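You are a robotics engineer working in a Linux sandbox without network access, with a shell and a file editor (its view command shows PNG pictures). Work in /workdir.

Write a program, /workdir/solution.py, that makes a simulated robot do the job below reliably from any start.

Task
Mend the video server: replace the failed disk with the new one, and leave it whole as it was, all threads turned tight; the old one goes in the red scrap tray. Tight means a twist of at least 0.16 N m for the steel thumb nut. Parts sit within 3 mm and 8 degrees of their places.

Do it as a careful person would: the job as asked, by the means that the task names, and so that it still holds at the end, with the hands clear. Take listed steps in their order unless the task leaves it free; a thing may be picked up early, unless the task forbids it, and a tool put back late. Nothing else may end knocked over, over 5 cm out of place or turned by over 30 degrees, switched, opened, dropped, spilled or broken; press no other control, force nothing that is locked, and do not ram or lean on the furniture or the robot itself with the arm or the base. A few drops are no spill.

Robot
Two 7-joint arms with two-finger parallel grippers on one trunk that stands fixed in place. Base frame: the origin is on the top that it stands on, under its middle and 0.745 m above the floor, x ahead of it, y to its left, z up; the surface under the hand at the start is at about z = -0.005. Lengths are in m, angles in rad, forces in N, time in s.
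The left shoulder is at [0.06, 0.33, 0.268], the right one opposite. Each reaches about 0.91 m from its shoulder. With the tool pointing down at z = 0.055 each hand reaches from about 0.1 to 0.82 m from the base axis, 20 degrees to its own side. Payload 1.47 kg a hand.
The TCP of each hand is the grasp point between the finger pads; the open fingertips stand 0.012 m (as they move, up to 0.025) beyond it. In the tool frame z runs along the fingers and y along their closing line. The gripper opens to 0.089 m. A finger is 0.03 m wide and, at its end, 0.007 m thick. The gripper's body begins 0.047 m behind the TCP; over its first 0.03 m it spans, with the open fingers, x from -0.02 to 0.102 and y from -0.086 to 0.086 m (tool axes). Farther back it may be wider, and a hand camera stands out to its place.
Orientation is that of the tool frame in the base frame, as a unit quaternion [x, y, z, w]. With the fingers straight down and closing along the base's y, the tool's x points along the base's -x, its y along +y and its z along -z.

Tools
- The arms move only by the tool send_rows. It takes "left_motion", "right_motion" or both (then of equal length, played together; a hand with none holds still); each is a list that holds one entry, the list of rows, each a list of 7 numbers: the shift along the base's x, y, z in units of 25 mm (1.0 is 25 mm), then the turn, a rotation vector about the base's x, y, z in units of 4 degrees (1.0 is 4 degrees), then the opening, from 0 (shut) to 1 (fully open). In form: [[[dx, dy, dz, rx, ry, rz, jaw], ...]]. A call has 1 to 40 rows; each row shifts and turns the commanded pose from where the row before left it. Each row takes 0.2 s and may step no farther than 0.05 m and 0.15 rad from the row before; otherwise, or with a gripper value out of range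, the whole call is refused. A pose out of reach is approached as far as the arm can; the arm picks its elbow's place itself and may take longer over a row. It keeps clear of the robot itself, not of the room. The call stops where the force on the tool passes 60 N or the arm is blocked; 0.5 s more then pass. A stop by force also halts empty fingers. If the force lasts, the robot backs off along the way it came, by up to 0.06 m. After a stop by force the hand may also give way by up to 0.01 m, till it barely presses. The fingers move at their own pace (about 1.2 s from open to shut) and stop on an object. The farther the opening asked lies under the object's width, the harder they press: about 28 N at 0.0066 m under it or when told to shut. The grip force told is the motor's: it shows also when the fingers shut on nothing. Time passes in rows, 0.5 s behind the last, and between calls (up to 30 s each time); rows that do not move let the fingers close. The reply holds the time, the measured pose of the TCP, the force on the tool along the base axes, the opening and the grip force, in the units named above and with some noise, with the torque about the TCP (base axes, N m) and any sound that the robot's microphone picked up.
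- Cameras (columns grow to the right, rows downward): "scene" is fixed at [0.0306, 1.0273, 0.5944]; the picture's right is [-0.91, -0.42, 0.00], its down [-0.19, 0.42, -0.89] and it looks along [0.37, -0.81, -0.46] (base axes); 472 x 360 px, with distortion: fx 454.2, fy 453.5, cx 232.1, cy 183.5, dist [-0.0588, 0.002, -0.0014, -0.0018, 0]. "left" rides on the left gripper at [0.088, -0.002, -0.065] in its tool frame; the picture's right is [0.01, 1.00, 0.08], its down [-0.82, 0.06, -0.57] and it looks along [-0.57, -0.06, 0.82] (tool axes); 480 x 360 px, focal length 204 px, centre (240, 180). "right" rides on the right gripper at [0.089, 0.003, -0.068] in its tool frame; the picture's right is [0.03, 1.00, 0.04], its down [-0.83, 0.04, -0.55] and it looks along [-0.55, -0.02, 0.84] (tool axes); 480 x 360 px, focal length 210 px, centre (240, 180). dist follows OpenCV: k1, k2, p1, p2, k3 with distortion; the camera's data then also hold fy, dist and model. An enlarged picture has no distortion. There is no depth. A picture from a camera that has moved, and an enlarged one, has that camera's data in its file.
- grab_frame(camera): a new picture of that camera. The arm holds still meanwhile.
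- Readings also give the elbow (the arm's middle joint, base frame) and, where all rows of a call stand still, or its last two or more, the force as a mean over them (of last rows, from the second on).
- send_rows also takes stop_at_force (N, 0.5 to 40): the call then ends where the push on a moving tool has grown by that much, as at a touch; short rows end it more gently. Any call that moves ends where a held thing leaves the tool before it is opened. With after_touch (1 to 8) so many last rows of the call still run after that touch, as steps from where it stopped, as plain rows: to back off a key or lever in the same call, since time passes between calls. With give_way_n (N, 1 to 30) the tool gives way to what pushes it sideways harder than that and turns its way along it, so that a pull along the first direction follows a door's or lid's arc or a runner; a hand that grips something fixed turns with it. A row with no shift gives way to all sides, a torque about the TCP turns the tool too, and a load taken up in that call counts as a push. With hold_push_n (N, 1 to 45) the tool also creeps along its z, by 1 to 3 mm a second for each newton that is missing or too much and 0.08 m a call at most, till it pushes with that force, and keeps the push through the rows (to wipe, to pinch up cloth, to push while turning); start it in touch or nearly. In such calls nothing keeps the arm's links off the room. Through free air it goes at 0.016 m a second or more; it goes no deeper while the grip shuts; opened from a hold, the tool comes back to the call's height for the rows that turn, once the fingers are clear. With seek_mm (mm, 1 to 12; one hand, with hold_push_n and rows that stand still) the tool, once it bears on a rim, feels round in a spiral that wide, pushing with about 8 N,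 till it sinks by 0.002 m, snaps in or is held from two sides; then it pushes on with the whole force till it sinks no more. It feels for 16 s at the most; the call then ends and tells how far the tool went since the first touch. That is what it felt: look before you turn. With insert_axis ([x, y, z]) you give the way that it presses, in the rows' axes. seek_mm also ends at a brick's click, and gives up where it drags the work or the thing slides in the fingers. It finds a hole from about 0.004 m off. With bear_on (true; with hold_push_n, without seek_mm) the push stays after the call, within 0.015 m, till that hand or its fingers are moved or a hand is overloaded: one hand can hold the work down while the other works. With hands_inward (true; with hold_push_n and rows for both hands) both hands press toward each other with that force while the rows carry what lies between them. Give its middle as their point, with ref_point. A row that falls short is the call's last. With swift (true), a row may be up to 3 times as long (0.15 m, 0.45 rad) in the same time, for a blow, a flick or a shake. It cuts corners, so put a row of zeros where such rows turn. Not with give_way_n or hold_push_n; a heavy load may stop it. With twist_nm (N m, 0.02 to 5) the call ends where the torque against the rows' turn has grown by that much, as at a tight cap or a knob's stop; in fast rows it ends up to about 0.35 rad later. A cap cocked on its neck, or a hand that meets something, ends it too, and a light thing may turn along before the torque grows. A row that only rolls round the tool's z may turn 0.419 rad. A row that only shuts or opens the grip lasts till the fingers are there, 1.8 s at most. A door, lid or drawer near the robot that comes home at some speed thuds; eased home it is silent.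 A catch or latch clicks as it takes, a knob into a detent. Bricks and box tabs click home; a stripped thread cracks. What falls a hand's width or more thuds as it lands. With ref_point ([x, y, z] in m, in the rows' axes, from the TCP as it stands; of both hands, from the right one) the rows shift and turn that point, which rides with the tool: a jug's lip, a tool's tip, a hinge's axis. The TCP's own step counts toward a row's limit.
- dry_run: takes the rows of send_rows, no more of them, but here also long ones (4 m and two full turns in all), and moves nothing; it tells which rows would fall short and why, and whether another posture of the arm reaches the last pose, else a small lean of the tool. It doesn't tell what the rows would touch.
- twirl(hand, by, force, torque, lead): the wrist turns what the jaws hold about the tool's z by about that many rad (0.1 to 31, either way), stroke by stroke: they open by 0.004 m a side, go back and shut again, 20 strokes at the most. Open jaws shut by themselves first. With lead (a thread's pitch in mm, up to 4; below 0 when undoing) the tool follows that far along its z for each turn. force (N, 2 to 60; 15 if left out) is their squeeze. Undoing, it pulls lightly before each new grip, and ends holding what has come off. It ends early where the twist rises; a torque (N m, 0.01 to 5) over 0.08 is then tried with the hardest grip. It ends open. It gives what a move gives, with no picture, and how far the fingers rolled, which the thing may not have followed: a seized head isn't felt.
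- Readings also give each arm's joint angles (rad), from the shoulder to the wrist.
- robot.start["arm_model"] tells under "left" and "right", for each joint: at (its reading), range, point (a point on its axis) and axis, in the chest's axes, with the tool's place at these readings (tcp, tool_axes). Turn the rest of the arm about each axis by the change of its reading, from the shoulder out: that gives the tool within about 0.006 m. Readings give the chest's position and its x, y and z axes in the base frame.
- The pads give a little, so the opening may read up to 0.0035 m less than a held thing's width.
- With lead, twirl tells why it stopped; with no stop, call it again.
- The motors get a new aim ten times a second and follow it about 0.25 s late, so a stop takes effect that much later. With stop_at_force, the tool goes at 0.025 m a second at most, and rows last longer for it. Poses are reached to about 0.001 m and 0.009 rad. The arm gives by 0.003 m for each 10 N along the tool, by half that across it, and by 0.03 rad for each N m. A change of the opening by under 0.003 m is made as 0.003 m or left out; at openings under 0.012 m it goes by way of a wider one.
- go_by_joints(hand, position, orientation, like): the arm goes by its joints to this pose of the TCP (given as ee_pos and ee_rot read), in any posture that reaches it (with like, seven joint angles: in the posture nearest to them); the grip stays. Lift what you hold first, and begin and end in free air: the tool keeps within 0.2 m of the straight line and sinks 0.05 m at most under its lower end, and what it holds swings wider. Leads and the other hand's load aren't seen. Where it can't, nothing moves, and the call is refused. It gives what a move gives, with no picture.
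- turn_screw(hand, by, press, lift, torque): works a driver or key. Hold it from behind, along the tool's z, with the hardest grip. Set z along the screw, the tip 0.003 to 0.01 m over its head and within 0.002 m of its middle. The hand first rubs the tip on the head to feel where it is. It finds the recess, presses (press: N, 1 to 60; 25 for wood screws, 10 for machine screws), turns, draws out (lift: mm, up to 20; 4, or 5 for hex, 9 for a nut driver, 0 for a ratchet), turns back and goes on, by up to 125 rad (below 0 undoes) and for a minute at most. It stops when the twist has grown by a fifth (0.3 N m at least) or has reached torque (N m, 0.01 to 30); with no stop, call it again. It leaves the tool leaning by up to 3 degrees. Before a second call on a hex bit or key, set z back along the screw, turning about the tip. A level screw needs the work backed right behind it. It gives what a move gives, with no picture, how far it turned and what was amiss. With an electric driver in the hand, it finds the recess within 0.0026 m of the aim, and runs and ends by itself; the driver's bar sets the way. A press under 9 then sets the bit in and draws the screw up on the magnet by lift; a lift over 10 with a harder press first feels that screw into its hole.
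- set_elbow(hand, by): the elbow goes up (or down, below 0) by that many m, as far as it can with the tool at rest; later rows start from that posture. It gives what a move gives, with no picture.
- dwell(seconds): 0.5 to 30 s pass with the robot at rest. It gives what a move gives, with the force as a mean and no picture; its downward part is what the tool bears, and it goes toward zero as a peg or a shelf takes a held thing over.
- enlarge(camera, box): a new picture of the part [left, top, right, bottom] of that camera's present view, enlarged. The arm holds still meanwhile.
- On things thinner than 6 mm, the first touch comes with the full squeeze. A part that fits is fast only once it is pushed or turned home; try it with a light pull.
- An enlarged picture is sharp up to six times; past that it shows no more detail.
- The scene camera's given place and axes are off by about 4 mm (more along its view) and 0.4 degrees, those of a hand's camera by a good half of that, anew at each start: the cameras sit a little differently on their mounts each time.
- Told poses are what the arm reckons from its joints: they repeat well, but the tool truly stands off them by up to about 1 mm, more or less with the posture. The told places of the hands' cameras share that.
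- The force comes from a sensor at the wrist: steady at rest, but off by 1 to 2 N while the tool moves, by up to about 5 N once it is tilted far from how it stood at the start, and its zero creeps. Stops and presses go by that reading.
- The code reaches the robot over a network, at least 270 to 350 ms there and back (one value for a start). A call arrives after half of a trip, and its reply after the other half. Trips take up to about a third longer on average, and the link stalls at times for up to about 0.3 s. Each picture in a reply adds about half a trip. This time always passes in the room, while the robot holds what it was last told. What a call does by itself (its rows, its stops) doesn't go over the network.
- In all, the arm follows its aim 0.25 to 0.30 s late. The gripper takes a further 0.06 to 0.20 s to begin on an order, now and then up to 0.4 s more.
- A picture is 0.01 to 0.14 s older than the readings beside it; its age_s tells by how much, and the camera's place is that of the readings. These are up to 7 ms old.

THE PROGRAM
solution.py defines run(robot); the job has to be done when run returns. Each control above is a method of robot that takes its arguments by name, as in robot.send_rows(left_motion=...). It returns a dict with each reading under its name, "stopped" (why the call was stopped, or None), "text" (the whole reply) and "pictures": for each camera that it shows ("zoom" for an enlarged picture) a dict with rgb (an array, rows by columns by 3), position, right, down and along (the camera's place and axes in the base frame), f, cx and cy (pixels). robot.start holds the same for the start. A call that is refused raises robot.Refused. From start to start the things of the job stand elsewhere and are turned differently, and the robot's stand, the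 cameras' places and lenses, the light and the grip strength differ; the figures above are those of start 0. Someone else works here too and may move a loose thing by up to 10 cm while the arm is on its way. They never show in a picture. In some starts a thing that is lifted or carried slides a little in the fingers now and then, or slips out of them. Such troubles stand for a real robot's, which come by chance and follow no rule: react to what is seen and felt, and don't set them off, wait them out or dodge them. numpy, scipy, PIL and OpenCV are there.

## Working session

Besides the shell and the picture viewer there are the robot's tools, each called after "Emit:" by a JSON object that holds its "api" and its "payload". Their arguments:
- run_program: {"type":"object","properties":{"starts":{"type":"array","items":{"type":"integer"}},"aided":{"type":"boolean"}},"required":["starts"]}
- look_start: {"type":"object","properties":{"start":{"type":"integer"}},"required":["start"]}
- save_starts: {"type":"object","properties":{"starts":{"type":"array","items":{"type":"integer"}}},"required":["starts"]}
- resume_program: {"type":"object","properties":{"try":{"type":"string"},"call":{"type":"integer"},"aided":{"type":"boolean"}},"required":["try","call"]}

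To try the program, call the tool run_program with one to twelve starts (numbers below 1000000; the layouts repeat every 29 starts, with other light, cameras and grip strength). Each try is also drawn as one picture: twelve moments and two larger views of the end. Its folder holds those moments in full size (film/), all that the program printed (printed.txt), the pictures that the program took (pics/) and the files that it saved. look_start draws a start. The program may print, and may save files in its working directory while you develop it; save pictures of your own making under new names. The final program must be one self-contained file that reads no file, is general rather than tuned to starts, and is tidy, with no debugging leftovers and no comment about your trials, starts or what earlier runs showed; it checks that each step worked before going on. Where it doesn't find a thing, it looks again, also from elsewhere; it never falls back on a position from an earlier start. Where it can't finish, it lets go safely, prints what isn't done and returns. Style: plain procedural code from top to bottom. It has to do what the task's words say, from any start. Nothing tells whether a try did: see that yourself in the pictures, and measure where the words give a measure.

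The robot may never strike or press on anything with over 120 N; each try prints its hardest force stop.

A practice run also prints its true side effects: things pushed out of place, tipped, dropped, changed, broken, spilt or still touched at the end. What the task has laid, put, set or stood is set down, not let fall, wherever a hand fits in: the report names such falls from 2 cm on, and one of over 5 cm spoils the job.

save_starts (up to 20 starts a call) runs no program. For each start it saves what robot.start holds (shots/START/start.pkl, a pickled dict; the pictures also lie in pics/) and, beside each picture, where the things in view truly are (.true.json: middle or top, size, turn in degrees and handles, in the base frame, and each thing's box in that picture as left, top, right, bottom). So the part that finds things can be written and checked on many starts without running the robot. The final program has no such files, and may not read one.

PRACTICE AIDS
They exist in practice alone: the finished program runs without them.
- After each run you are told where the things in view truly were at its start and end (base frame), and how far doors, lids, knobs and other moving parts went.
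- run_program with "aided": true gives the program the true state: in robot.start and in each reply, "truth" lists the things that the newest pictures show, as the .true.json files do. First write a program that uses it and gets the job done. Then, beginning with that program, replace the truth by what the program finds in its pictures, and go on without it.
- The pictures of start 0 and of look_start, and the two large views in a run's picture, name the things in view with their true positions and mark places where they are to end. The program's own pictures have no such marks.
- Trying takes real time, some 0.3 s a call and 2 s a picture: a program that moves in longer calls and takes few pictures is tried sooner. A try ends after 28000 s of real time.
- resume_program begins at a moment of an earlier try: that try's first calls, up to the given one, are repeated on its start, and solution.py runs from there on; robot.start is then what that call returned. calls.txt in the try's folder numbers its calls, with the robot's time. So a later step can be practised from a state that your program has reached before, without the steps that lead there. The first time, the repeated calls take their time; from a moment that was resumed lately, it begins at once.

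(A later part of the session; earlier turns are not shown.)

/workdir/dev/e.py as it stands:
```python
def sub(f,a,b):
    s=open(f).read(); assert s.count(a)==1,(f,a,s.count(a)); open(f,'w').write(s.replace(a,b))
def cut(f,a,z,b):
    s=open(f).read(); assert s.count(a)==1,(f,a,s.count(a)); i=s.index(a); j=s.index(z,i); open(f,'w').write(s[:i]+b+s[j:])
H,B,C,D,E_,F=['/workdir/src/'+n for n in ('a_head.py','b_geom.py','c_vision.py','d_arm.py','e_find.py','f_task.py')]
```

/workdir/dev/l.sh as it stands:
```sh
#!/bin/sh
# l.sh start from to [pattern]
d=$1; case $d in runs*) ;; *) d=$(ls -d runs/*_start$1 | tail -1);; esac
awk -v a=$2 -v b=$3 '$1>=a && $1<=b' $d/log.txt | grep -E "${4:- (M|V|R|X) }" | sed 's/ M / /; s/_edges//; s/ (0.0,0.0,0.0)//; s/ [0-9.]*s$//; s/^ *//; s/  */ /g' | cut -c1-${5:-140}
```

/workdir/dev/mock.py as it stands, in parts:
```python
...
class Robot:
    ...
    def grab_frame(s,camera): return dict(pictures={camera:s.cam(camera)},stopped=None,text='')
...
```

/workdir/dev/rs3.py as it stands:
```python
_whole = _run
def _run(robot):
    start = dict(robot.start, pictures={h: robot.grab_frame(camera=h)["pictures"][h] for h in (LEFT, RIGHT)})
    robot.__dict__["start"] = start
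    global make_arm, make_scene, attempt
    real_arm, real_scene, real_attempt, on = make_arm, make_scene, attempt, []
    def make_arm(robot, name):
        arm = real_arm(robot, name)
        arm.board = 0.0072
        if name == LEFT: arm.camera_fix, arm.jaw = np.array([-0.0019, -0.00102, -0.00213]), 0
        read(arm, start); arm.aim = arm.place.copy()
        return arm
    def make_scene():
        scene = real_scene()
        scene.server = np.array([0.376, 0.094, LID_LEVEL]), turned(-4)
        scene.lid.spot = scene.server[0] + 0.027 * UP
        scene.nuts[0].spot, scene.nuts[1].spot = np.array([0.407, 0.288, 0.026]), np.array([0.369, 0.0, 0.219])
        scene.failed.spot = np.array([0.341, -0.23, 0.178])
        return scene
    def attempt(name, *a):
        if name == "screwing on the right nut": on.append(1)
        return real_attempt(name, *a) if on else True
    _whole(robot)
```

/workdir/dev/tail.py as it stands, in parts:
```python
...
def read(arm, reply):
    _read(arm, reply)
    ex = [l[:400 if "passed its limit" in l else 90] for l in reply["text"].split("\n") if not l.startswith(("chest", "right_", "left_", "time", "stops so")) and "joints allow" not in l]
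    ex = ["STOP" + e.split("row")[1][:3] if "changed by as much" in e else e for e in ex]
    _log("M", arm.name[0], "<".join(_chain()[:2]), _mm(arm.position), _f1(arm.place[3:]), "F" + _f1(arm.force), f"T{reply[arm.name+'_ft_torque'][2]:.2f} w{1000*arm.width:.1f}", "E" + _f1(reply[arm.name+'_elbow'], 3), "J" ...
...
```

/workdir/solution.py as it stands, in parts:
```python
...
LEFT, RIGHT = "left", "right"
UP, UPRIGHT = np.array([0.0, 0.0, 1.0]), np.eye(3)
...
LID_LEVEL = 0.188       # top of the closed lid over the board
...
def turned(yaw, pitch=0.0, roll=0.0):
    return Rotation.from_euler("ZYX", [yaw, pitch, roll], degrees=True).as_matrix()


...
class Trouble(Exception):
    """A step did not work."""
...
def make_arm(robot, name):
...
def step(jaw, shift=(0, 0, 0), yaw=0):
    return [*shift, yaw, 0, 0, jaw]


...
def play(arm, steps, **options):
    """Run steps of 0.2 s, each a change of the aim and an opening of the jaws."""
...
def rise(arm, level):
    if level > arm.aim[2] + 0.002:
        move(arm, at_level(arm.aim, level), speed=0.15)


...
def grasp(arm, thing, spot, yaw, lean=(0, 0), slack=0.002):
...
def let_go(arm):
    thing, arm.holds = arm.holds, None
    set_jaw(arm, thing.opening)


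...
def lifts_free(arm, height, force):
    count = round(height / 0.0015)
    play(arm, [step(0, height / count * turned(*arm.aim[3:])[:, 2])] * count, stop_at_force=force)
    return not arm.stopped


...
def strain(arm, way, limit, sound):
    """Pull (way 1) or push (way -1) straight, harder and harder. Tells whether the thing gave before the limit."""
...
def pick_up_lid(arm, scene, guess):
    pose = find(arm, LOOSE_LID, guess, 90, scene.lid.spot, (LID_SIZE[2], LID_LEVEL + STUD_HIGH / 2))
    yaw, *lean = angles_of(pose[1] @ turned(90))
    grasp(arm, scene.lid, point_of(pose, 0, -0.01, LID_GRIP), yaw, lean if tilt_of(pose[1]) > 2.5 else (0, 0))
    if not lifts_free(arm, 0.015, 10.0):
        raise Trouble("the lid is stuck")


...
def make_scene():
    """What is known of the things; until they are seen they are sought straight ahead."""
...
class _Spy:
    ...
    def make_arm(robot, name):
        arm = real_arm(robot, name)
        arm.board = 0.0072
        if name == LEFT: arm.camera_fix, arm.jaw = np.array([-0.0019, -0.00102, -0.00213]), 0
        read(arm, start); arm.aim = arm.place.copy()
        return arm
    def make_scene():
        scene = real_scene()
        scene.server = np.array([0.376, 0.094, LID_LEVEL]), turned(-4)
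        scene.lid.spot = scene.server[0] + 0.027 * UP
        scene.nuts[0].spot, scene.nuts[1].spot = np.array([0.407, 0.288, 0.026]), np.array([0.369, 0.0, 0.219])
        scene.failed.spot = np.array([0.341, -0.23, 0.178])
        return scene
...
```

```bash
cd /workdir && cat runs/069_start2056/printed.txt; sh dev/l.sh runs/069_start2056 0 90 " (M|R|X) " 170 | cut -c1-150 | head -120
```

```text
screwing on the right nut: the lid has shifted
putting on the lid: the lid is stuck
putting on the lid: the lid is stuck
putting on the lid: the lid is stuck
putting on the lid: the lid is stuck
putting on the lid: the lid is stuck
putting on the lid: the lid is stuck
putting on the lid: the lid is stuck
putting on the lid: the lid is stuck
Not done: putting on the lid, screwing on the right nut, screwing on the left nut
2 0 l make_arm<make_arm (369.2,0.2,257.4) (148.7,-0.5,-0.2) F(-0.6,-0.1,1.0) T-0.01 w0.0 E(0.072,0.299,0.564) J(0.25,-0.09,0.55,2.02,0.05,1.20,0.23) 
2 0 l make_arm (369.2,0.2,255.2) (148.7,-0.5,-0.2) F(-0.6,-0.1,1.0) T-0.01 w0.0 E(0.072,0.299,0.564) J(0.25,-0.09,0.55,2.02,0.05,1.20,0.23) 
2 0 r make_arm<make_arm (319.8,-339.8,332.0) (90.2,0.0,-0.2) F(-0.3,-0.8,0.7) T0.00 w0.0 E(-0.095,-0.270,0.515) J(-0.31,-0.77,0.17,2.35,0.12,1.54,1.38
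2 0 r make_arm (319.8,-339.8,329.8) (90.2,0.0,-0.2) F(-0.3,-0.8,0.7) T0.00 w0.0 E(-0.095,-0.270,0.515) J(-0.31,-0.77,0.17,2.35,0.12,1.54,1.38) 
3 977 l move<move_far (373.3,62.8,270.6) (207.7,-0.4,0.0) F(-0.4,0.2,0.7) T-0.01 w88.8 E(0.027,0.308,0.563) J(0.13,-0.26,0.52,2.13,0.14,1.24,1.07) 
4 980 l move<move_far (377.5,123.4,287.4) (266.2,-0.1,0.1) F(-0.4,0.2,1.2) T-0.01 w88.8 E(-0.012,0.300,0.555) J(-0.05,-0.40,0.53,2.19,0.21,1.31,1.89) 
5 980 R look_at_lid (380.2,93.9,209.6)
6 982 l move<move_far (369.1,31.9,271.8) (262.0,0.1,-0.1) F(-0.5,0.1,1.1) T-0.01 w50.1 E(0.036,0.296,0.563) J(-0.01,-0.21,0.71,2.06,0.15,1.25,2.08) 
7 984 l move<move_far (361.3,-57.8,255.1) (258.6,0.3,0.2) F(-0.4,0.1,0.9) T-0.01 w50.1 E(0.114,0.286,0.558) J(0.08,0.08,0.86,1.88,-0.07,1.21,2.33) 
9 987 l move<move_far (372.8,-0.4,254.9) (258.6,0.2,0.1) F(-0.3,0.3,0.9) T-0.01 w50.1 E(0.068,0.293,0.563) J(0.00,-0.10,0.78,2.02,0.07,1.19,2.13) 
10 987 R nut_on_stud (369.1,-0.2,203.3)
11 991 l move<move_far (374.9,31.8,271.7) (172.0,0.1,0.2) F(-0.1,0.1,1.3) T-0.02 w88.8 E(0.046,0.302,0.564) J(0.12,-0.18,0.59,2.06,0.11,1.24,0.53) 
12 994 l move<move_far (377.7,64.2,287.7) (85.5,0.2,-0.1) F(-0.3,0.0,1.2) T-0.02 w88.8 E(0.033,0.317,0.564) J(0.27,-0.24,0.39,2.08,0.10,1.28,-1.03) 
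13 994 R look_at_lid (380.8,93.9,209.0)
14 998 l move<move_far (370.3,2.4,271.9) (172.3,-0.1,-0.1) F(-0.4,0.3,1.3) T-0.01 w50.1 E(0.066,0.299,0.564) J(0.19,-0.11,0.60,1.99,0.06,1.24,0.63) 
15 1001 l move<move_far (362.5,-59.2,255.0) (258.7,0.1,-0.1) F(-0.3,0.3,1.0) T-0.02 w50.1 E(0.112,0.282,0.557) J(0.25,0.07,0.68,1.87,-0.05,1.22,2.32) 
17 1003 l move<move_far (374.4,-0.3,254.8) (258.7,-0.0,-0.2) F(-0.5,0.1,1.0) T-0.03 w50.1 E(0.074,0.297,0.564) J(0.18,-0.08,0.61,2.01,0.05,1.19,2.14) 
18 1003 R nut_on_stud (369.2,-0.3,203.5)
19 1006 l move<move_far (376.5,31.6,271.7) (172.4,0.1,-0.0) F(-0.6,-0.2,1.1) T-0.02 w88.8 E(0.050,0.304,0.564) J(0.17,-0.17,0.54,2.05,0.09,1.24,0.55) 
20 1010 l move<move_far (378.6,64.2,288.2) (85.8,0.2,-0.1) F(-0.7,0.1,1.2) T-0.01 w88.8 E(0.036,0.319,0.564) J(0.31,-0.23,0.35,2.08,0.09,1.28,-1.02) 
21 1010 R look_at_lid (380.7,93.9,208.8)
22 1014 l move<move_far (433.6,9.9,254.4) (8.6,0.3,0.1) F(-0.5,0.1,1.0) T-0.02 w50.1 E(0.116,0.289,0.557) J(0.38,0.06,0.34,1.87,-0.02,1.22,-2.27) 
24 1017 l move<move_far (374.2,0.1,255.3) (8.6,0.1,0.0) F(-0.7,-0.1,1.0) T-0.01 w50.1 E(0.078,0.301,0.564) J(0.42,-0.07,0.38,2.01,0.03,1.19,-2.20) 
25 1017 R nut_on_stud (369.4,-0.1,203.3)
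26 1019 l move<travel (369.8,-0.7,255.5) (8.7,0.1,0.0) F(-0.4,0.4,1.3) T-0.02 w36.1 E(0.075,0.302,0.564) J(0.42,-0.08,0.38,2.02,0.04,1.19,-2.20) 
27 1022 l lower<travel (369.6,-0.3,216.9) (8.7,0.1,0.0) F(-0.6,0.6,1.5) T-0.02 w36.1 E(0.082,0.298,0.563) J(0.43,-0.05,0.38,2.11,0.02,1.09,-2.19) 
28 1024 l set_jaw<grasp (369.6,-0.1,216.9) (8.7,0.1,0.0) F(-0.8,1.4,2.2) T-0.06 w23.5 E(0.082,0.298,0.563) J(0.43,-0.05,0.38,2.11,0.02,1.09,-2.19) 
29 1027 l stroke<unscrew_nut (368.9,-0.4,217.7) (258.8,-0.1,0.2) F(-4.3,2.3,1.7) T-0.01 w23.2 E(0.079,0.298,0.563) J(0.31,-0.06,0.50,2.11,0.03,1.08,2.
30 1034 l stroke<unscrew_nut (369.2,0.4,217.9) (258.0,0.1,-0.1) F(-0.8,0.3,1.6) T0.01 w24.1 E(0.080,0.298,0.563) J(0.33,-0.06,0.48,2.11,0.03,1.09,2.15
31 1041 l stroke<unscrew_nut (369.2,0.2,218.2) (258.2,0.1,-0.1) F(-0.8,0.3,1.3) T0.00 w24.1 E(0.080,0.297,0.563) J(0.33,-0.06,0.48,2.10,0.03,1.09,2.16
32 1048 l stroke<unscrew_nut (369.2,0.1,217.8) (258.1,0.1,-0.2) F(-0.6,0.0,1.3) T-0.02 w23.2 E(0.081,0.297,0.563) J(0.34,-0.06,0.47,2.10,0.03,1.09,2.1
33 1056 l stroke<unscrew_nut (369.2,0.1,217.6) (258.4,0.1,-0.2) F(-1.1,0.2,1.3) T-0.01 w23.5 E(0.081,0.297,0.563) J(0.34,-0.06,0.47,2.10,0.03,1.09,2.1
34 1063 l stroke<unscrew_nut (369.2,0.5,218.2) (258.4,0.2,-0.0) F(-1.0,3.1,2.4) T-0.03 w23.5 E(0.080,0.298,0.563) J(0.34,-0.06,0.47,2.11,0.03,1.09,2.1
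35 1070 l stroke<unscrew_nut (369.2,0.7,217.7) (258.6,0.2,-0.1) F(-0.5,0.2,2.1) T-0.03 w23.2 E(0.080,0.297,0.563) J(0.34,-0.06,0.47,2.11,0.03,1.09,2.1
36 1077 l stroke<unscrew_nut (369.1,0.6,218.0) (258.6,0.2,-0.0) F(0.0,-0.5,1.4) T-0.03 w23.5 E(0.080,0.298,0.563) J(0.34,-0.06,0.47,2.11,0.03,1.09,2.1
37 1084 l stroke<unscrew_nut (369.1,0.4,218.3) (258.3,0.2,-0.1) F(-0.9,0.5,1.9) T0.00 w23.5 E(0.080,0.298,0.563) J(0.34,-0.06,0.47,2.10,0.03,1.09,2.16
38 1086 l lifts_free<unscrew_nut (369.1,0.4,218.3) (258.2,0.2,-0.1) F(-0.9,0.2,1.5) T0.00 w23.5 E(0.080,0.298,0.563) J(0.34,-0.06,0.47,2.10,0.03,1.09,
39 1087 l unscrew_nut<take_nut_off (369.1,0.4,218.3) (258.2,0.2,-0.1) F(-0.8,0.1,1.6) T0.00 w23.5 E(0.080,0.298,0.563) J(0.34,-0.06,0.47,2.10,0.03,1.0
40 1094 l stroke<unscrew_nut (369.1,0.1,217.7) (258.3,0.2,-0.0) F(-0.7,0.2,1.6) T-0.01 w23.2 E(0.080,0.298,0.563) J(0.34,-0.06,0.47,2.11,0.03,1.09,2.1
41 1097 l lifts_free<unscrew_nut (369.0,0.0,230.2) (258.2,0.2,-0.0) F(-0.6,0.6,0.9) T-0.01 w23.2 E(0.077,0.299,0.564) J(0.34,-0.07,0.47,2.08,0.03,1.12
42 1098 l move<rise (368.7,0.1,255.2) (258.2,0.2,-0.0) F(-0.8,0.4,1.0) T-0.02 w23.2 E(0.072,0.301,0.564) J(0.34,-0.09,0.46,2.03,0.04,1.19,2.15) 
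43 1100 l move<move_far (359.5,144.8,254.6) (262.1,0.1,-0.1) F(-0.4,0.2,1.1) T-0.02 w23.2 E(-0.018,0.336,0.555) J(0.25,-0.43,0.26,2.35,0.12,1.22,1.88)
44 1103 l move<move_far (350.6,288.9,255.1) (266.5,0.2,-0.0) F(-0.9,0.2,1.1) T-0.01 w23.2 E(-0.072,0.342,0.534) J(0.10,-0.64,0.03,2.50,0.02,1.28,1.64)
45 1114 l lower<land (351.0,288.4,33.2) (266.5,0.3,-0.0) F(-0.6,0.3,1.1) T0.00 w23.2 E(0.063,0.327,0.566) J(0.10,-0.16,0.05,2.87,0.01,0.43,1.65) 
46 1117 l lower<land (351.2,288.3,25.2) (266.5,0.2,-0.0) F(-1.0,0.2,2.4) T-0.01 w23.2 E(0.074,0.326,0.565) J(0.10,-0.13,0.05,2.87,0.01,0.40,1.65) STOP
47 1118 l land<set_down (351.2,288.3,25.0) (266.5,0.2,-0.0) F(-1.8,0.5,4.5) T-0.03 w23.2 E(0.074,0.326,0.565) J(0.10,-0.13,0.05,2.87,0.01,0.40,1.65) 
48 1120 l set_jaw<let_go (351.5,288.4,24.5) (266.5,0.2,-0.0) F(0.0,0.4,2.8) T0.01 w36.1 E(0.075,0.326,0.565) J(0.10,-0.12,0.05,2.87,0.01,0.39,1.65) 
49 1122 l move<rise (350.3,288.9,254.7) (266.5,0.2,-0.0) F(-0.6,0.2,1.4) T-0.01 w36.1 E(-0.073,0.339,0.534) J(0.08,-0.64,0.05,2.51,0.03,1.28,1.62) 
50 1124 l move<move_far (360.1,213.7,265.7) (206.2,0.1,-0.2) F(-0.9,0.2,1.4) T-0.02 w88.8 E(-0.036,0.370,0.547) J(0.39,-0.53,-0.02,2.40,-0.01,1.27,0.8
51 1127 l move<move_far (369.6,138.8,277.6) (146.0,0.1,0.2) F(-0.8,0.8,1.2) T-0.01 w88.8 E(0.012,0.370,0.559) J(0.63,-0.39,-0.07,2.26,-0.02,1.27,-0.02
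52 1130 l move<move_far (378.9,63.2,288.3) (86.2,-0.2,0.0) F(-0.8,0.6,1.9) T-0.02 w88.8 E(0.056,0.341,0.565) J(0.80,-0.21,-0.10,2.07,-0.02,1.28,-0.92)
54 1132 l move<travel (380.4,83.8,255.4) (86.3,-0.1,0.1) F(-0.8,0.3,1.7) T-0.01 w35.6 E(0.053,0.351,0.565) J(0.84,-0.24,-0.17,2.19,-0.04,1.19,-0.94) 
55 1135 l lower<travel (380.5,83.8,214.8) (86.3,-0.1,0.1) F(-0.6,0.1,1.5) T0.00 w35.6 E(0.060,0.344,0.565) J(0.84,-0.21,-0.17,2.28,-0.04,1.07,-0.95) 
56 1137 l set_jaw<grasp (379.7,83.8,214.3) (86.1,-0.2,0.2) F(-3.2,0.4,1.3) T-0.07 w14.0 E(0.060,0.344,0.565) J(0.84,-0.21,-0.17,2.28,-0.04,1.07,-0.95)
57 1138 l lifts_free<pick_up_lid (379.7,83.8,214.3) (86.1,-0.1,0.2) F(-3.0,0.9,1.4) T-0.10 w14.0 E(0.060,0.344,0.565) J(0.84,-0.21,-0.17,2.28,-0.04,1.
57 1138 X TROUBLE the lid is stuck
58 1140 l lower<back_off (379.7,83.8,214.3) (86.1,-0.1,0.2) F(-6.5,2.9,1.5) T-0.09 w14.0 E(0.060,0.344,0.565) J(0.84,-0.21,-0.17,2.28,-0.04,1.07,-0.95
59 1142 l set_jaw<let_go (379.8,83.8,214.2) (86.1,-0.1,0.2) F(-0.5,0.0,1.7) T-0.01 w35.6 E(0.060,0.344,0.565) J(0.84,-0.21,-0.17,2.28,-0.04,1.07,-0.95
60 1144 l move<rise (380.3,83.9,255.4) (86.0,0.0,0.0) F(-0.6,0.1,1.3) T0.00 w35.6 E(0.052,0.351,0.565) J(0.83,-0.24,-0.16,2.19,-0.04,1.19,-0.95) 
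61 1145 l move<travel (378.9,63.8,287.6) (86.1,0.1,-0.2) F(-0.9,0.4,1.7) T0.00 w76.7 E(0.057,0.344,0.565) J(0.84,-0.22,-0.13,2.08,-0.03,1.28,-0.92) 
62 1146 l set_jaw<travel (378.8,63.9,287.5) (86.1,0.1,-0.1) F(-0.9,0.4,1.6) T0.00 w88.5 E(0.057,0.344,0.565) J(0.84,-0.22,-0.13,2.08,-0.03,1.28,-0.92)
64 1148 l move<travel (380.3,84.0,254.7) (86.1,0.2,-0.0) F(-0.7,0.1,1.3) T0.00 w36.1 E(0.052,0.350,0.565) J(0.82,-0.24,-0.15,2.20,-0.04,1.19,-0.95) 
65 1151 l lower<travel (380.2,84.0,215.2) (86.1,0.2,-0.0) F(-0.9,0.1,1.5) T-0.01 w36.1 E(0.058,0.344,0.565) J(0.82,-0.21,-0.15,2.28,-0.04,1.07,-0.95) 
66 1153 l set_jaw<grasp (380.0,84.0,215.2) (86.0,0.2,-0.0) F(-1.7,0.3,1.5) T-0.03 w14.0 E(0.058,0.344,0.565) J(0.82,-0.21,-0.15,2.28,-0.04,1.07,-0.95)
67 1155 l lifts_free<pick_up_lid (380.0,84.0,215.2) (86.0,0.2,-0.0) F(-1.5,0.1,1.5) T-0.03 w14.0 E(0.058,0.344,0.565) J(0.81,-0.21,-0.15,2.28,-0.04,1.
67 1155 X TROUBLE the lid is stuck
68 1156 l lower<back_off (380.0,84.0,215.0) (86.0,0.2,-0.0) F(-1.4,0.5,3.3) T-0.06 w14.0 E(0.058,0.344,0.565) J(0.81,-0.21,-0.15,2.28,-0.04,1.07,-0.96
69 1158 l set_jaw<let_go (379.9,83.9,213.8) (86.0,0.2,-0.0) F(-0.9,0.3,1.6) T-0.02 w35.6 E(0.058,0.344,0.565) J(0.81,-0.21,-0.15,2.29,-0.04,1.07,-0.96
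70 1159 l move<rise (379.9,83.5,255.1) (86.0,0.2,-0.0) F(-0.5,0.3,1.5) T-0.01 w35.6 E(0.051,0.350,0.565) J(0.81,-0.24,-0.14,2.20,-0.04,1.19,-0.95) 
71 1161 l move<travel (379.0,63.5,288.1) (86.0,0.1,-0.2) F(-0.8,0.2,1.6) T-0.01 w88.5 E(0.056,0.343,0.565) J(0.82,-0.22,-0.12,2.08,-0.03,1.28,-0.92) 
73 1163 l move<travel (380.0,83.8,255.0) (86.2,0.1,0.2) F(-0.9,0.0,1.6) T-0.01 w36.1 E(0.052,0.349,0.565) J(0.80,-0.24,-0.13,2.19,-0.03,1.19,-0.95) 
74 1166 l lower<travel (379.9,84.1,215.2) (86.2,0.1,0.2) F(-0.5,0.2,1.5) T-0.01 w36.1 E(0.057,0.343,0.565) J(0.80,-0.21,-0.13,2.28,-0.03,1.07,-0.96) 
75 1168 l set_jaw<grasp (380.0,84.1,215.2) (86.1,0.1,0.2) F(-0.4,0.1,1.6) T-0.06 w14.0 E(0.057,0.343,0.565) J(0.80,-0.21,-0.13,2.28,-0.03,1.07,-0.96) 
76 1170 l lifts_free<pick_up_lid (379.9,84.1,215.2) (86.0,0.1,0.1) F(-0.3,0.2,1.6) T-0.08 w14.0 E(0.057,0.343,0.565) J(0.80,-0.21,-0.13,2.28,-0.03,1.0
76 1170 X TROUBLE the lid is stuck
77 1171 l lower<back_off (379.9,84.1,215.0) (86.0,0.1,0.1) F(-1.4,0.9,3.8) T-0.07 w14.0 E(0.057,0.343,0.565) J(0.80,-0.21,-0.13,2.28,-0.03,1.07,-0.96)
78 1172 l set_jaw<let_go (380.1,84.2,213.9) (86.0,0.1,0.1) F(-0.8,0.1,1.7) T0.00 w35.6 E(0.058,0.342,0.565) J(0.80,-0.21,-0.13,2.28,-0.03,1.07,-0.96) 
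79 1174 l move<rise (379.9,84.2,255.5) (86.1,0.1,0.1) F(-0.9,-0.1,1.4) T-0.01 w35.6 E(0.050,0.349,0.565) J(0.79,-0.24,-0.13,2.19,-0.03,1.19,-0.96) 
80 1175 l move<travel (379.0,63.6,287.8) (86.1,0.2,-0.0) F(-1.1,0.3,1.4) T0.00 w88.8 E(0.056,0.342,0.565) J(0.81,-0.21,-0.10,2.08,-0.02,1.28,-0.93) 
82 1178 l move<travel (380.2,84.2,254.9) (86.2,0.0,0.0) F(-1.0,0.2,1.7) T0.00 w36.1 E(0.050,0.348,0.565) J(0.78,-0.24,-0.12,2.20,-0.03,1.19,-0.96) 
83 1181 l lower<travel (380.1,84.0,214.3) (86.2,0.0,0.0) F(-0.9,0.1,1.6) T-0.01 w36.1 E(0.057,0.342,0.565) J(0.78,-0.21,-0.12,2.29,-0.03,1.07,-0.96) 
84 1182 l set_jaw<grasp (380.0,84.3,215.3) (86.1,0.0,0.0) F(-2.3,0.5,1.7) T-0.07 w14.0 E(0.056,0.342,0.565) J(0.78,-0.21,-0.12,2.28,-0.03,1.07,-0.96) 
85 1184 l lifts_free<pick_up_lid (380.0,84.3,215.3) (86.1,0.0,0.0) F(-1.1,0.0,1.7) T-0.08 w14.0 E(0.056,0.342,0.565) J(0.78,-0.21,-0.12,2.28,-0.03,1.0
85 1184 X TROUBLE the lid is stuck
86 1186 l lower<back_off (380.0,84.3,215.1) (86.1,0.0,0.0) F(-1.7,0.7,3.7) T-0.09 w14.0 E(0.056,0.342,0.565) J(0.78,-0.21,-0.12,2.28,-0.03,1.07,-0.96)
87 1187 l set_jaw<let_go (380.0,84.4,214.1) (86.1,0.0,0.0) F(-1.0,0.2,1.5) T-0.01 w35.6 E(0.057,0.342,0.565) J(0.78,-0.21,-0.12,2.29,-0.03,1.07,-0.96)
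88 1188 l move<rise (380.0,84.4,255.2) (86.1,0.0,0.0) F(-0.7,0.5,1.6) T-0.01 w35.6 E(0.049,0.348,0.565) J(0.77,-0.24,-0.11,2.20,-0.03,1.19,-0.96) 
89 1190 l move<travel (378.7,63.8,288.4) (86.2,0.0,0.0) F(-0.9,0.1,1.5) T-0.01 w88.8 E(0.055,0.341,0.565) J(0.79,-0.22,-0.08,2.08,-0.02,1.28,-0.93) 
```

```bash
cd /workdir && python3 - <<'E'
exec(open('dev/e.py').read())
sub(F,'''    if not lifts_free(arm, 0.015, 10.0):
        raise Trouble("the lid is stuck")''','''    if not (lifts_free(arm, 0.015, 10.0) or strain(arm, 1, 40.0, "pop")):
        raise Trouble("the lid is stuck")''')
E
cat src/*.py dev/tail.py dev/rs3.py > solution.py; head -5 runs/069_start2056/calls.txt | cut -c1-200; sed -n '440,450p' runs/069_start2056/calls.txt | cut -c1-160
```

```text
1 1.0 s send_rows
2 2.3 s set_elbow
3 5.0 s send_rows
4 7.8 s send_rows
5 10.5 s send_rows
440 1127.0 s send_rows
441 1129.6 s send_rows
442 1130.0 s enlarge
443 1131.9 s send_rows
444 1134.9 s send_rows
445 1136.7 s send_rows
446 1138.5 s send_rows
447 1139.7 s send_rows
448 1142.5 s send_rows
449 1143.8 s send_rows
450 1144.9 s send_rows
```

Emit:
{"api": "resume_program", "payload": {"try": "063_start2056", "call": 389}}

```text
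start 2056: the program ran to its end; ended at 1381 s after 231 calls; force stops 0; side effects: none; picture: runs/070_start2056/film.png
truly, at the start (base frame, m): server lid middle [0.376, 0.094, 0.205], turned -94.0 degrees; new disk middle [0.342, -0.087, 0.092], turned 85.0 degrees; steel thumb nut middle [0.383, 0.187, 0.203], turned -94.0 degrees; steel thumb nut middle [0.37, 0.0, 0.203], turned -94.0 degrees; red scrap tray top [0.341, -0.23, 0.012], turned 87.0 degrees; video server middle [0.376, 0.094, 0.107], turned -94.0 degrees; red scrap tray middle [0.341, -0.23, 0.025], turned 87.0 degrees; grey kitting board middle [0.36, 0.102, 0.023], turned -95.0 degrees
truly, at the end (base frame, m): server lid middle [0.367, 0.092, 0.204], turned -94.0 degrees; steel thumb nut middle [0.407, 0.289, 0.015], turned -138.0 degrees; steel thumb nut middle [0.351, 0.289, 0.015], turned 161.0 degrees; failed disk middle [0.341, -0.23, 0.096], turned -93.0 degrees; red scrap tray top [0.341, -0.23, 0.011], turned 87.0 degrees; red scrap tray middle [0.341, -0.23, 0.025], turned 87.0 degrees; teal t-shirt middle [0.487, -0.518, 0.042], its own corners (two of the hem, then the upper outer ends) [[0.474, -0.646, 0.003], [0.465, -0.504, 0.003], [0.603, -0.628, 0.002], [0.419, -0.587, 0.002]], the middle of its top edge [0.531, -0.389, 0.006], 13% lying open; grey tote middle [0.507, -0.519, 0.039], turned -5.0 degrees; server leaflet middle [0.672, 0.405, 0.13], turned -96.0 degrees
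screwing on the right nut: the lid has shifted
putting on the lid: the lid is stuck
putting on the lid: the lid is stuck
putting on the lid: the lid is stuck
putting on the lid: the lid is stuck
putting on the lid: the lid is stuck
putting on the lid: the lid is stuck
putting on the lid: the lid is stuck
putting on the lid: the lid is stuck
Not done: putting on the lid, screwing on the right nut, screwing on the left nut
```

```bash
cd /workdir && sh dev/l.sh runs/070_start2056 52 120 " (M|R|X) " 260 | sed 's/E([^)]*) J([^)]*)//' | cut -c1-150 | head -90
```

```text
52 1126 l move<move_far (378.9,63.7,287.6) (86.2,0.0,0.0) F(-0.5,0.2,1.4) T-0.02 w88.8  
54 1128 l move<travel (380.1,84.7,255.4) (86.2,0.0,0.0) F(-0.9,0.0,1.3) T-0.01 w35.6  
55 1131 l lower<travel (380.0,84.0,215.0) (86.2,0.0,0.0) F(-0.8,0.1,1.4) T0.00 w35.6  
56 1133 l set_jaw<grasp (379.8,84.0,215.0) (86.1,0.0,0.0) F(-1.3,0.3,1.4) T-0.07 w14.0  
57 1135 l lifts_free<pick_up_lid (379.8,84.1,215.0) (86.1,0.0,0.0) F(-0.6,0.0,1.3) T-0.10 w14.0  STOP 5 
58 1136 l strain<pick_up_lid (379.8,84.1,215.0) (86.1,0.0,0.0) F(1.8,-1.8,-4.8) T-0.08 w14.0  
59 1137 l strain<pick_up_lid (379.8,84.1,215.0) (86.1,0.0,0.0) F(1.2,-2.3,-9.3) T-0.07 w14.0  
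60 1138 l strain<pick_up_lid (379.8,84.1,215.0) (86.0,0.0,0.0) F(3.8,-4.4,-15.0) T-0.09 w14.0  
61 1140 l strain<pick_up_lid (379.8,84.1,215.0) (86.0,0.0,0.2) F(3.8,-3.2,-19.4) T-0.12 w14.0  
62 1141 l strain<pick_up_lid (379.8,84.1,215.1) (86.0,-0.1,0.4) F(4.1,-2.1,-24.0) T-0.15 w14.0  
63 1142 l strain<pick_up_lid (379.5,84.0,215.3) (86.0,-0.4,0.6) F(2.9,-2.9,-28.1) T-0.12 w14.0  
64 1143 l strain<pick_up_lid (379.8,84.1,215.5) (86.0,-0.6,0.8) F(1.5,-2.4,-32.1) T-0.10 w14.0  
65 1144 l strain<pick_up_lid (379.1,84.3,218.0) (85.9,-0.8,0.7) F(0.6,-1.1,-33.8) T-0.14 w14.0  
66 1145 l strain<pick_up_lid (378.3,84.7,219.0) (85.9,-0.9,1.0) F(0.9,-0.9,-34.0) T-0.15 w14.0  
67 1146 l strain<pick_up_lid (379.6,83.6,223.7) (86.0,-0.9,0.9) F(-1.0,-2.1,-32.7) T-0.12 w14.0  
68 1148 l strain<pick_up_lid (380.3,83.1,223.9) (86.5,-0.3,0.0) F(-0.3,-0.4,-2.6) T0.13 w14.0  
68 1148 X TROUBLE the lid is stuck
69 1149 l lower<back_off (380.2,83.1,223.7) (86.5,-0.4,-0.1) F(-1.2,0.7,2.0) T0.01 w14.0  STOP 3 
70 1151 l set_jaw<let_go (379.4,83.5,223.8) (86.5,0.2,-0.0) F(-0.8,0.3,1.4) T-0.01 w35.6  
71 1152 l move<rise (379.4,83.9,254.6) (86.5,0.2,-0.0) F(-0.8,0.0,1.3) T-0.02 w35.6  
72 1154 l move<travel (378.1,63.8,288.3) (86.2,0.1,0.1) F(-0.7,0.0,1.3) T-0.01 w88.8  
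74 1156 l move<travel (379.6,82.4,254.9) (86.6,-0.0,-0.2) F(-0.9,0.2,1.6) T-0.01 w36.1  
75 1159 l lower<travel (380.2,83.1,214.0) (86.6,-0.0,-0.2) F(-0.7,0.4,1.5) T0.00 w36.1  
76 1161 l set_jaw<grasp (380.3,83.0,214.0) (86.5,-0.0,-0.2) F(-0.3,0.2,1.6) T-0.02 w14.0  
77 1163 l lifts_free<pick_up_lid (380.3,83.0,214.0) (86.5,-0.0,-0.2) F(-0.3,0.2,1.6) T-0.01 w14.0  STOP 5 
78 1164 l strain<pick_up_lid (380.3,83.0,214.0) (86.5,-0.0,-0.2) F(0.5,-1.1,-1.0) T0.05 w14.0  
79 1165 l strain<pick_up_lid (380.3,83.1,214.0) (86.5,-0.0,-0.2) F(4.2,-3.6,-10.3) T-0.21 w14.0  
80 1166 l strain<pick_up_lid (380.3,83.1,214.0) (86.5,0.0,0.0) F(-0.4,0.4,-17.0) T-0.03 w14.0  
81 1167 l strain<pick_up_lid (380.3,83.1,214.1) (86.5,-0.1,-0.1) F(1.8,-0.9,-24.8) T-0.01 w14.0  
82 1168 l strain<pick_up_lid (379.4,82.9,214.4) (86.5,-0.1,0.1) F(2.2,-2.4,-29.2) T-0.01 w14.0  
83 1169 l strain<pick_up_lid (379.1,83.3,214.7) (86.4,-0.4,0.4) F(0.7,-1.7,-33.2) T-0.07 w14.0  
84 1171 l strain<pick_up_lid (378.6,83.8,215.8) (86.3,-0.6,0.4) F(0.9,-1.1,-33.6) T-0.18 w14.0  
85 1172 l strain<pick_up_lid (377.6,83.7,217.6) (86.5,-0.8,0.7) F(1.1,-1.1,-33.8) T-0.18 w14.0  
86 1173 l strain<pick_up_lid (377.3,84.7,218.3) (86.5,-0.9,0.8) F(1.2,-0.9,-34.2) T-0.16 w14.0  
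87 1174 l strain<pick_up_lid (376.7,85.0,220.9) (86.6,-0.9,1.0) F(0.8,-1.0,-33.7) T-0.13 w14.0  
88 1175 l strain<pick_up_lid (376.2,85.1,221.3) (86.6,-1.0,1.2) F(0.9,-0.9,-34.0) T-0.14 w14.3  
89 1176 l strain<pick_up_lid (375.8,85.4,222.8) (86.5,-1.2,1.4) F(0.9,-0.8,-33.9) T-0.15 w14.3  
90 1178 l strain<pick_up_lid (377.0,83.1,221.4) (86.7,-0.2,-0.3) F(3.2,-5.6,-10.7) T-0.11 w14.0  
90 1178 X TROUBLE the lid is stuck
91 1179 l lower<back_off (377.0,83.2,221.0) (86.6,-0.1,-0.4) F(-2.3,-1.6,5.8) T-0.12 w14.0  
92 1182 l set_jaw<let_go (377.0,83.2,221.3) (86.6,-0.1,-0.4) F(-0.9,0.2,1.8) T-0.01 w35.6  
93 1183 l move<rise (376.2,85.5,254.9) (86.6,-0.2,0.0) F(-0.9,0.3,1.7) T0.00 w35.6  
94 1185 l move<travel (378.0,63.9,287.8) (86.2,-0.1,0.2) F(-1.2,0.3,1.5) T-0.01 w88.5  
96 1187 l move<travel (377.0,82.9,255.3) (86.8,0.1,0.1) F(-0.8,0.2,1.2) T0.00 w36.1  
97 1190 l lower<travel (377.6,82.9,215.0) (86.8,0.1,0.1) F(-1.0,0.3,1.7) T-0.01 w36.1  
98 1192 l set_jaw<grasp (377.1,83.1,214.9) (86.8,0.0,0.2) F(-1.5,0.2,1.8) T-0.05 w14.0  
99 1194 l lifts_free<pick_up_lid (377.1,83.1,214.9) (86.8,0.1,0.1) F(-0.7,0.1,1.9) T-0.08 w14.0  STOP 5 
100 1195 l strain<pick_up_lid (377.1,83.1,214.9) (86.8,0.1,0.1) F(1.4,-1.7,-3.7) T-0.05 w14.0  
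101 1196 l strain<pick_up_lid (377.1,83.1,214.9) (86.6,0.1,0.1) F(0.8,-2.3,-8.3) T-0.04 w14.0  
102 1197 l strain<pick_up_lid (377.0,83.1,214.9) (86.6,0.1,0.1) F(3.4,-4.2,-14.1) T-0.06 w14.0  
103 1198 l strain<pick_up_lid (377.1,83.1,214.9) (86.6,0.0,0.3) F(3.6,-3.0,-18.6) T-0.09 w14.0  
104 1199 l strain<pick_up_lid (377.1,83.1,214.9) (86.6,0.0,0.5) F(3.6,-3.9,-23.4) T-0.08 w14.0  
105 1200 l strain<pick_up_lid (377.0,83.0,215.1) (86.6,-0.3,0.7) F(2.4,-1.3,-27.6) T-0.10 w14.0  
106 1202 l strain<pick_up_lid (376.6,82.8,215.5) (86.5,-0.5,0.9) F(1.6,-2.6,-31.6) T-0.12 w14.0  
107 1203 l strain<pick_up_lid (376.4,82.5,218.3) (86.5,-0.7,0.8) F(0.0,-1.0,-32.7) T-0.09 w14.0  
108 1204 l strain<pick_up_lid (376.5,83.6,219.2) (86.6,-0.6,1.0) F(0.7,-1.2,-33.6) T-0.12 w14.0  
109 1205 l strain<pick_up_lid (375.1,84.3,220.9) (86.5,-0.9,1.2) F(1.0,-1.2,-33.8) T-0.13 w14.0  
110 1206 l strain<pick_up_lid (374.7,84.1,221.5) (86.4,-1.1,1.3) F(1.2,-0.8,-34.1) T-0.17 w14.3  
111 1208 l strain<pick_up_lid (374.1,85.4,222.7) (86.3,-1.2,1.5) F(1.1,-1.0,-34.1) T-0.17 w14.3  
112 1209 l strain<pick_up_lid (373.4,85.9,223.7) (86.4,-1.4,1.7) F(1.3,-1.0,-34.3) T-0.18 w14.3  
113 1210 l strain<pick_up_lid (375.0,82.5,223.4) (86.6,0.1,-0.4) F(5.1,-8.2,-10.3) T-0.06 w14.0  
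113 1210 X TROUBLE the lid is stuck
114 1212 l lower<back_off (375.0,82.6,223.0) (86.5,0.1,-0.4) F(-4.3,-1.7,6.6) T-0.04 w14.0  
115 1214 l set_jaw<let_go (375.1,82.5,223.5) (86.5,0.1,-0.5) F(-0.8,0.5,1.5) T-0.02 w35.6  
116 1216 l move<rise (373.6,86.5,254.8) (86.5,0.0,0.0) F(-0.7,0.3,1.6) T-0.01 w35.6  
117 1217 l move<travel (378.7,64.4,287.8) (86.4,0.1,-0.1) F(-1.1,0.5,1.7) T-0.01 w88.8  
119 1220 l move<travel (375.2,83.0,255.3) (86.9,-0.1,0.2) F(-0.9,0.3,1.7) T-0.01 w36.1  
120 1223 l lower<travel (375.5,82.6,214.3) (86.9,-0.1,0.2) F(-0.8,0.3,1.6) T-0.01 w36.1  
```

```bash
cd /workdir && python3 - <<'E'
exec(open('dev/e.py').read())
sub(F,'''    if not (lifts_free(arm, 0.015, 10.0) or strain(arm, 1, 40.0, "pop")):
        raise Trouble("the lid is stuck")''','''    if not lifts_free(arm, 0.015, 10.0):
        raise Trouble("the lid is stuck")''')
E
cat > dev/x11.py <<'E'
def _run(robot):
    start = dict(robot.start, pictures={h: robot.grab_frame(camera=h)["pictures"][h] for h in (LEFT, RIGHT)})
    robot.__dict__["start"] = start
    arm = make_arm(robot, LEFT)
    arm.board = 0.0072
    arm.camera_fix, arm.jaw = np.array([-0.0019, -0.00102, -0.00213]), 0
    read(arm, start); arm.aim = arm.place.copy()
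    scene = make_scene()
    scene.server = np.array([0.380, 0.094, LID_LEVEL]), turned(-4)
    def truth(tag):
        r = robot.grab_frame(camera="left")
        print(tag, np.round(arm.force, 1), np.round(1000 * arm.position, 1), [(t["name"][:8], t["centre"]) for t in r["truth"] if t["name"] in ("video server", "server lid", "steel thumb nut") and "centre" in t])
    grasp(arm, scene.lid, np.array([0.380, 0.084, 0.215]), 86)
    truth("gripped")
    play(arm, [step(0, -0.001 * UP)] * 2)
    back = turned(-4) @ np.array([-1.0, 0, 0])
    for i in range(10):
        play(arm, [step(0, 0.001 * back)])
        print(np.round(arm.force, 1), np.round(1000 * arm.position, 1), np.round(arm.place[3:], 1))
        if abs(arm.force[0]) > 16: break
    truth("pushed")
    for i in range(2):
        play(arm, [step(0, yaw=way * 1.5) for way in (1, -1, -1, 1)] * 3)
        truth("twisted")
    play(arm, [step(0, arm.position - arm.aim[:3])])
    let_go(arm)
    rise(arm, 0.3)
    truth("end")
E
cat src/*.py dev/tail.py dev/x11.py > solution.py
```

```text
(no output)
```

Emit:
{"api": "resume_program", "payload": {"try": "063_start2056", "call": 389, "aided": true}}

```text
start 2056: the program ran to its end; ended at 1009 s after 26 calls; force stops 0; side effects: none; picture: runs/071_start2056/film.png
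truly, at the start (base frame, m): server lid middle [0.376, 0.094, 0.205], turned -94.0 degrees; new disk middle [0.342, -0.087, 0.092], turned 85.0 degrees; steel thumb nut middle [0.383, 0.187, 0.203], turned -94.0 degrees; steel thumb nut middle [0.37, 0.0, 0.203], turned -94.0 degrees; red scrap tray top [0.341, -0.23, 0.012], turned 87.0 degrees; video server middle [0.376, 0.094, 0.107], turned -94.0 degrees; red scrap tray middle [0.341, -0.23, 0.025], turned 87.0 degrees; grey kitting board middle [0.36, 0.102, 0.023], turned -95.0 degrees
truly, at the end (base frame, m): server lid middle [0.379, 0.094, 0.204], turned -94.0 degrees; steel thumb nut middle [0.406, 0.288, 0.016], turned -138.0 degrees; steel thumb nut middle [0.367, 0.0, 0.203], turned -163.0 degrees; failed disk middle [0.341, -0.23, 0.096], turned -93.0 degrees; red scrap tray top [0.341, -0.23, 0.012], turned 87.0 degrees; video server middle [0.373, 0.094, 0.107], turned -94.0 degrees; grey kitting board middle [0.359, 0.103, 0.023], turned -95.0 degrees; red scrap tray middle [0.341, -0.23, 0.025], turned 87.0 degrees; teal t-shirt middle [0.487, -0.518, 0.042], its own corners (two of the hem, then the upper outer ends) [[0.474, -0.646, 0.003], [0.465, -0.504, 0.003], [0.603, -0.628, 0.002], [0.419, -0.587, 0.002]], the middle of its top edge [0.531, -0.389, 0.006], 13% lying open; grey tote middle [0.507, -0.519, 0.039], turned -5.0 degrees
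gripped [ 1.2 -0.2  1.4] [379.5  83.4 214.9] [('server l', [0.381, 0.094, 0.204]), ('steel th', [0.369, 0.0, 0.203]), ('video se', [0.375, 0.094, 0.107])]
[1.3 0.3 4.8] [379.5  83.4 214.5] [86.1  0.2 -0.2]
[ 4.2 -0.9  3.9] [379.5  83.4 214.6] [86.1  0.2 -0.3]
[ 6.6 -1.7  3. ] [379.4  83.4 214.7] [86.1  0.2 -0.3]
[ 9.2 -3.   1.7] [379.3  83.4 214.8] [86.1  0.2 -0.4]
[12.1 -2.1  1.6] [379.2  83.4 214.9] [86.1  0.2 -0.4]
[12.5 -2.5  1.6] [378.6  83.7 215.1] [86.1  0.2 -0.6]
[12.9 -2.3  1.3] [377.8  83.6 215.5] [86.1  0.1 -0.8]
[13.1 -2.5  1.3] [377.3  83.7 215.7] [86.   0.2 -0.9]
[13.4 -3.   1.2] [376.1  83.7 216.1] [86.   0.2 -1.1]
[13.6 -2.4  1.3] [376.1  83.7 216. ] [86.   0.2 -1.1]
pushed [13.6 -2.4  1.3] [376.1  83.7 216. ] [('server l', [0.377, 0.094, 0.205]), ('steel th', [0.366, 0.0, 0.204]), ('video se', [0.373, 0.094, 0.108])]
twisted [13.1 -2.4  1.5] [375.   83.9 216. ] [('server l', [0.376, 0.094, 0.205]), ('steel th', [0.365, 0.0, 0.204]), ('video se', [0.372, 0.094, 0.108])]
twisted [13.  -2.4  1.5] [375.1  84.  215.8] [('server l', [0.376, 0.094, 0.205]), ('steel th', [0.365, 0.0, 0.204]), ('video se', [0.372, 0.094, 0.108])]
end [-0.3 -0.1  0.9] [374.3  84.  300. ] [('server l', [0.379, 0.094, 0.204]), ('steel th', [0.367, 0.0, 0.203]), ('video se', [0.373, 0.094, 0.107])]
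```

```bash
cd /workdir && diff -r old/src_v8 src; cat dev/lidstat.py; cat dev/mock.py | head -60
```

```text
diff -r old/src_v8/a_head.py src/a_head.py
36a37
> LID_OFF = 0.0026        # a hole of the lid may look this far off its stud
diff -r old/src_v8/d_arm.py src/d_arm.py
11a12,15
> class LidAstray(Exception):
>     """The lid has to be put on anew."""
> 
> 
diff -r old/src_v8/f_task.py src/f_task.py
213,221c213,223
< def nut_on_flat_lid(arm, scene, nut):
<     """The top of the nut if it is on its stud, else None. A lid that does not lie flat is put on anew."""
<     handle, highest = look_at_lid(arm, scene, 270), LID_LEVEL + HANDLE_SIZE[2] + 0.003
<     if handle[2] < highest or feel_level(arm, handle, arm.aim[3], 0.012) < highest:
<         return nut_on_stud(arm, scene, nut, SWING)
<     if nut.spot[2] > LID_LEVEL:
<         take_nut_off(arm, scene, nut)
<     put_lid_on(arm, scene)
<     raise Trouble("the lid did not lie flat")
---
> def nut_on_seated_lid(arm, scene, nut):
>     """Check that the lid lies flat and in its place. Gives the top of the nut if it is on its stud, else None."""
>     highest = LID_LEVEL + HANDLE_SIZE[2] + 0.003
>     for view in (270, 90):
>         handle = look_at_lid(arm, scene, view)
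>         if handle[2] > highest and feel_level(arm, handle, arm.aim[3], 0.012) > highest:
>             raise LidAstray("the lid does not lie flat")
>         top = nut_on_stud(arm, scene, nut, SWING)
>         if top is None or apart(top, over_stud(scene, nut, 0)) < LID_OFF:
>             return top
>     raise LidAstray("the lid has shifted")
225c227
<     top = nut_on_flat_lid(arm, scene, nut)
---
>     top = nut_on_seated_lid(arm, scene, nut)
228c230
<         top = nut_on_flat_lid(arm, scene, nut)
---
>         top = nut_on_seated_lid(arm, scene, nut)
236a239
>     nut_on_seated_lid(arm, scene, nut)
424c427
<     steps = [
---
>     swapping = [
439a443,444
>     ]
>     closing = [
444,445c449,458
<     while steps and attempt(*steps[0]):
<         steps.pop(0)
---
>     steps = swapping + closing
>     for _ in range(4):
>         try:
>             while steps and attempt(*steps[0]):
>                 steps.pop(0)
>             break
>         except LidAstray as fault:
>             print(f"{steps[0][0]}: {fault}")
>             steps = [(f"taking off the {nut.name}", take_nut_off, left, scene, nut)
>                      for nut in scene.nuts if nut.spot[2] > LID_LEVEL] + closing
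import re,glob,sys,numpy as np
def vec(s): return np.array([float(x) for x in s.split(',')])
for pat in sys.argv[1:]:
  for d in sorted(glob.glob(f'/workdir/runs/{pat}_*')):
    try: L=open(d+'/log.txt').read().split('\n')
    except OSError: continue
    lid=None; before=[]; after=[]; looks=[]; placed=False; last=None
    for l in L:
        if '<put_lid_on' in l: placed=True; looks=[]
        m=re.search(r'V lid_edges \((.*?)\) d\(.*?\) \((.*?)\)',l)
        if m: last=vec(m[1]),vec(m[2])
        if 'R look_at_lid' in l:
            lid=last
            if placed: looks.append(lid)
        m=re.search(r'R nut_on_stud \((.*?)\)',l)
        if m and lid:
            t=vec(m[1]); a=np.radians(lid[1][0]); s=np.sign(t[1]-lid[0][1]); hole=lid[0][:2]+s*94*np.array([-np.sin(a),np.cos(a)])
            (after if placed else before).append(hole-t[:2])
    f=lambda v:'(%.1f,%.1f)'%(v[0],v[1])
    if looks: print(d[-4:],'before',*map(f,before[:2]),'after',*map(f,after[:2]),'drift',*[f(b[0]-a[0]) for a,b in zip(looks,looks[1:])][:3],'yaw %.1f'%(looks[-1][1][0]-looks[0][1][0]))
# kinematic smoke test: exercises all code paths with faked contacts and sightings; argv[1] = chance of a faked fault
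import sys,os,pickle,random,io,contextlib,numpy as np,traceback
from scipy.spatial.transform import Rotation as R
src=open('/workdir/solution.py').read(); start=pickle.load(open('/workdir/shots/1/start.pkl','rb'))
os.makedirs('/tmp/mock',exist_ok=True); os.chdir('/tmp/mock')
def frames():
    f=sys._getframe(1); out={}
    while f: out.setdefault(f.f_code.co_name,f.f_locals); f=f.f_back
    return out
class Robot:
    class Refused(Exception): pass
    def __init__(s,p):
        s.start=start; s.t=0; s.n=0; s.bad=lambda k=1:random.random()<p*k
        s.a={h:dict(p=np.array(start[h+'_ee_pos']),R=R.from_quat(start[h+'_ee_rot']),w=0.089,held=0) for h in('left','right')}
    def reply(s,stopped=None,text=''):
        r=dict(stopped=stopped,text=text,time_s=s.t); s.n+=1; assert s.n<6000,'endless'
        for h,a in s.a.items():
            sg=1 if h=='left' else -1; x=a['R'].apply([-1,0,0])
            rel=(np.arctan2(x[1],x[0])-np.arctan2(a['p'][1]-sg*0.33,a['p'][0]-0.06))%(2*np.pi)-np.pi
            r.update({h+'_ee_pos':a['p'].tolist(),h+'_ee_rot':a['R'].as_quat().tolist(),h+'_wrist_force':[0,0,0],h+'_ft_torque':[0,0,a.get('T',0)],h+'_grip_width':a['w'],h+'_grip_force':0,h+'_joint angles':[0]*6+[sg*rel],h+'_elbow':[0,0,0.5]})
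        return r
    def send_rows(s,left_motion=None,right_motion=None,**k):
        a=s.a['left' if left_motion else 'right']; rows=(left_motion or right_motion)[0]; F=frames(); z0=a['p'][2]
        assert 1<=len(rows)<=40 and all(type(x) is float for r in rows for x in r)
        for r in np.array(rows):
            v=np.radians(r[3:6]*4); roll=np.linalg.norm(np.cross(v,a['R'].apply([0,0,1])))<0.005
            assert np.linalg.norm(r[:3])<=2.0001 and np.linalg.norm(v)<=(0.419 if roll else 0.15) and 0<=r[6]<=1,r
            a['p']=a['p']+r[:3]*0.025; a['R']=R.from_rotvec(v)*a['R']
        s.t+=0.2*len(rows)+0.9
        if 'grasp' in F and 'travel' not in F and r[6]==0: a['held']=0 if s.bad() else F['grasp']['thing'].width
        elif r[6]*0.089>a['held'] or s.bad(0.1): a['held']=0
        a['w']=max(r[6]*0.089,a['held']); a['T']=0.3 if 'tighten' in F and abs(np.array(rows)[:,5]).sum()>0 and random.random()<0.5 else 0
        if 'land' in F and 'stop_at_force' in k and a['p'][2]<F['land']['level']+F['land']['arm'].board:
            a['p'][2]=F['land']['level']+F['land']['arm'].board+0.0015+(0.02 if s.bad() else 0); return s.reply('force')
        if 'stop_at_force' in k and s.bad(): return s.reply('force')
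        if 'twist_nm' in k and random.random()<0.3: return s.reply('twist')
        return s.reply(None,'heard: pop snap' if 'strain' in F and not s.bad() else '')
    def twirl(s,hand,**k): s.a[hand].update(w=0.032,held=0); return s.reply(None,'' if s.bad() else 'rose to the torque')
    def dry_run(s,left_motion=None,right_motion=None):
        rows=(left_motion or right_motion)[0]; assert len(rows)<=40 and all(len(r)==7 for r in rows)
        return dict(text='short' if s.bad() else 'every row is in reach',stopped=None)
    def dwell(s,seconds): return s.reply()
    def set_elbow(s,hand,by): return s.reply()
    def go_by_joints(s,hand,position,orientation,like=None):
        if s.bad(): raise s.Refused('no')
        s.a[hand].update(p=np.array(position),R=R.from_quat(orientation)); return s.reply()
    def cam(s,h):
        c=dict(start['pictures'][h])
        if h=='scene': return c
        a=s.a[h]; d=a['R']*R.from_quat(start[h+'_ee_rot']).inv()
        c['position']=a['p']+d.apply(c['position']-start[h+'_ee_pos'])
        for k in('right','down','along'): c[k]=d.apply(c[k])
        return c
    def grab_frame(s,camera): return dict(pictures={camera:s.cam(camera)},stopped=None,text='')
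    def enlarge(s,camera,box):
        assert 0<=box[0]<box[2]<=480 and 0<=box[1]<box[3]<=360,box
        return dict(pictures={'zoom':s.cam(camera)},stopped=None,text='')
seen=set()
def once(p,seed):
    random.seed(seed); G={}; exec(compile(src,'solution.py','exec'),G); rob=Robot(p); real=dict(G)
```

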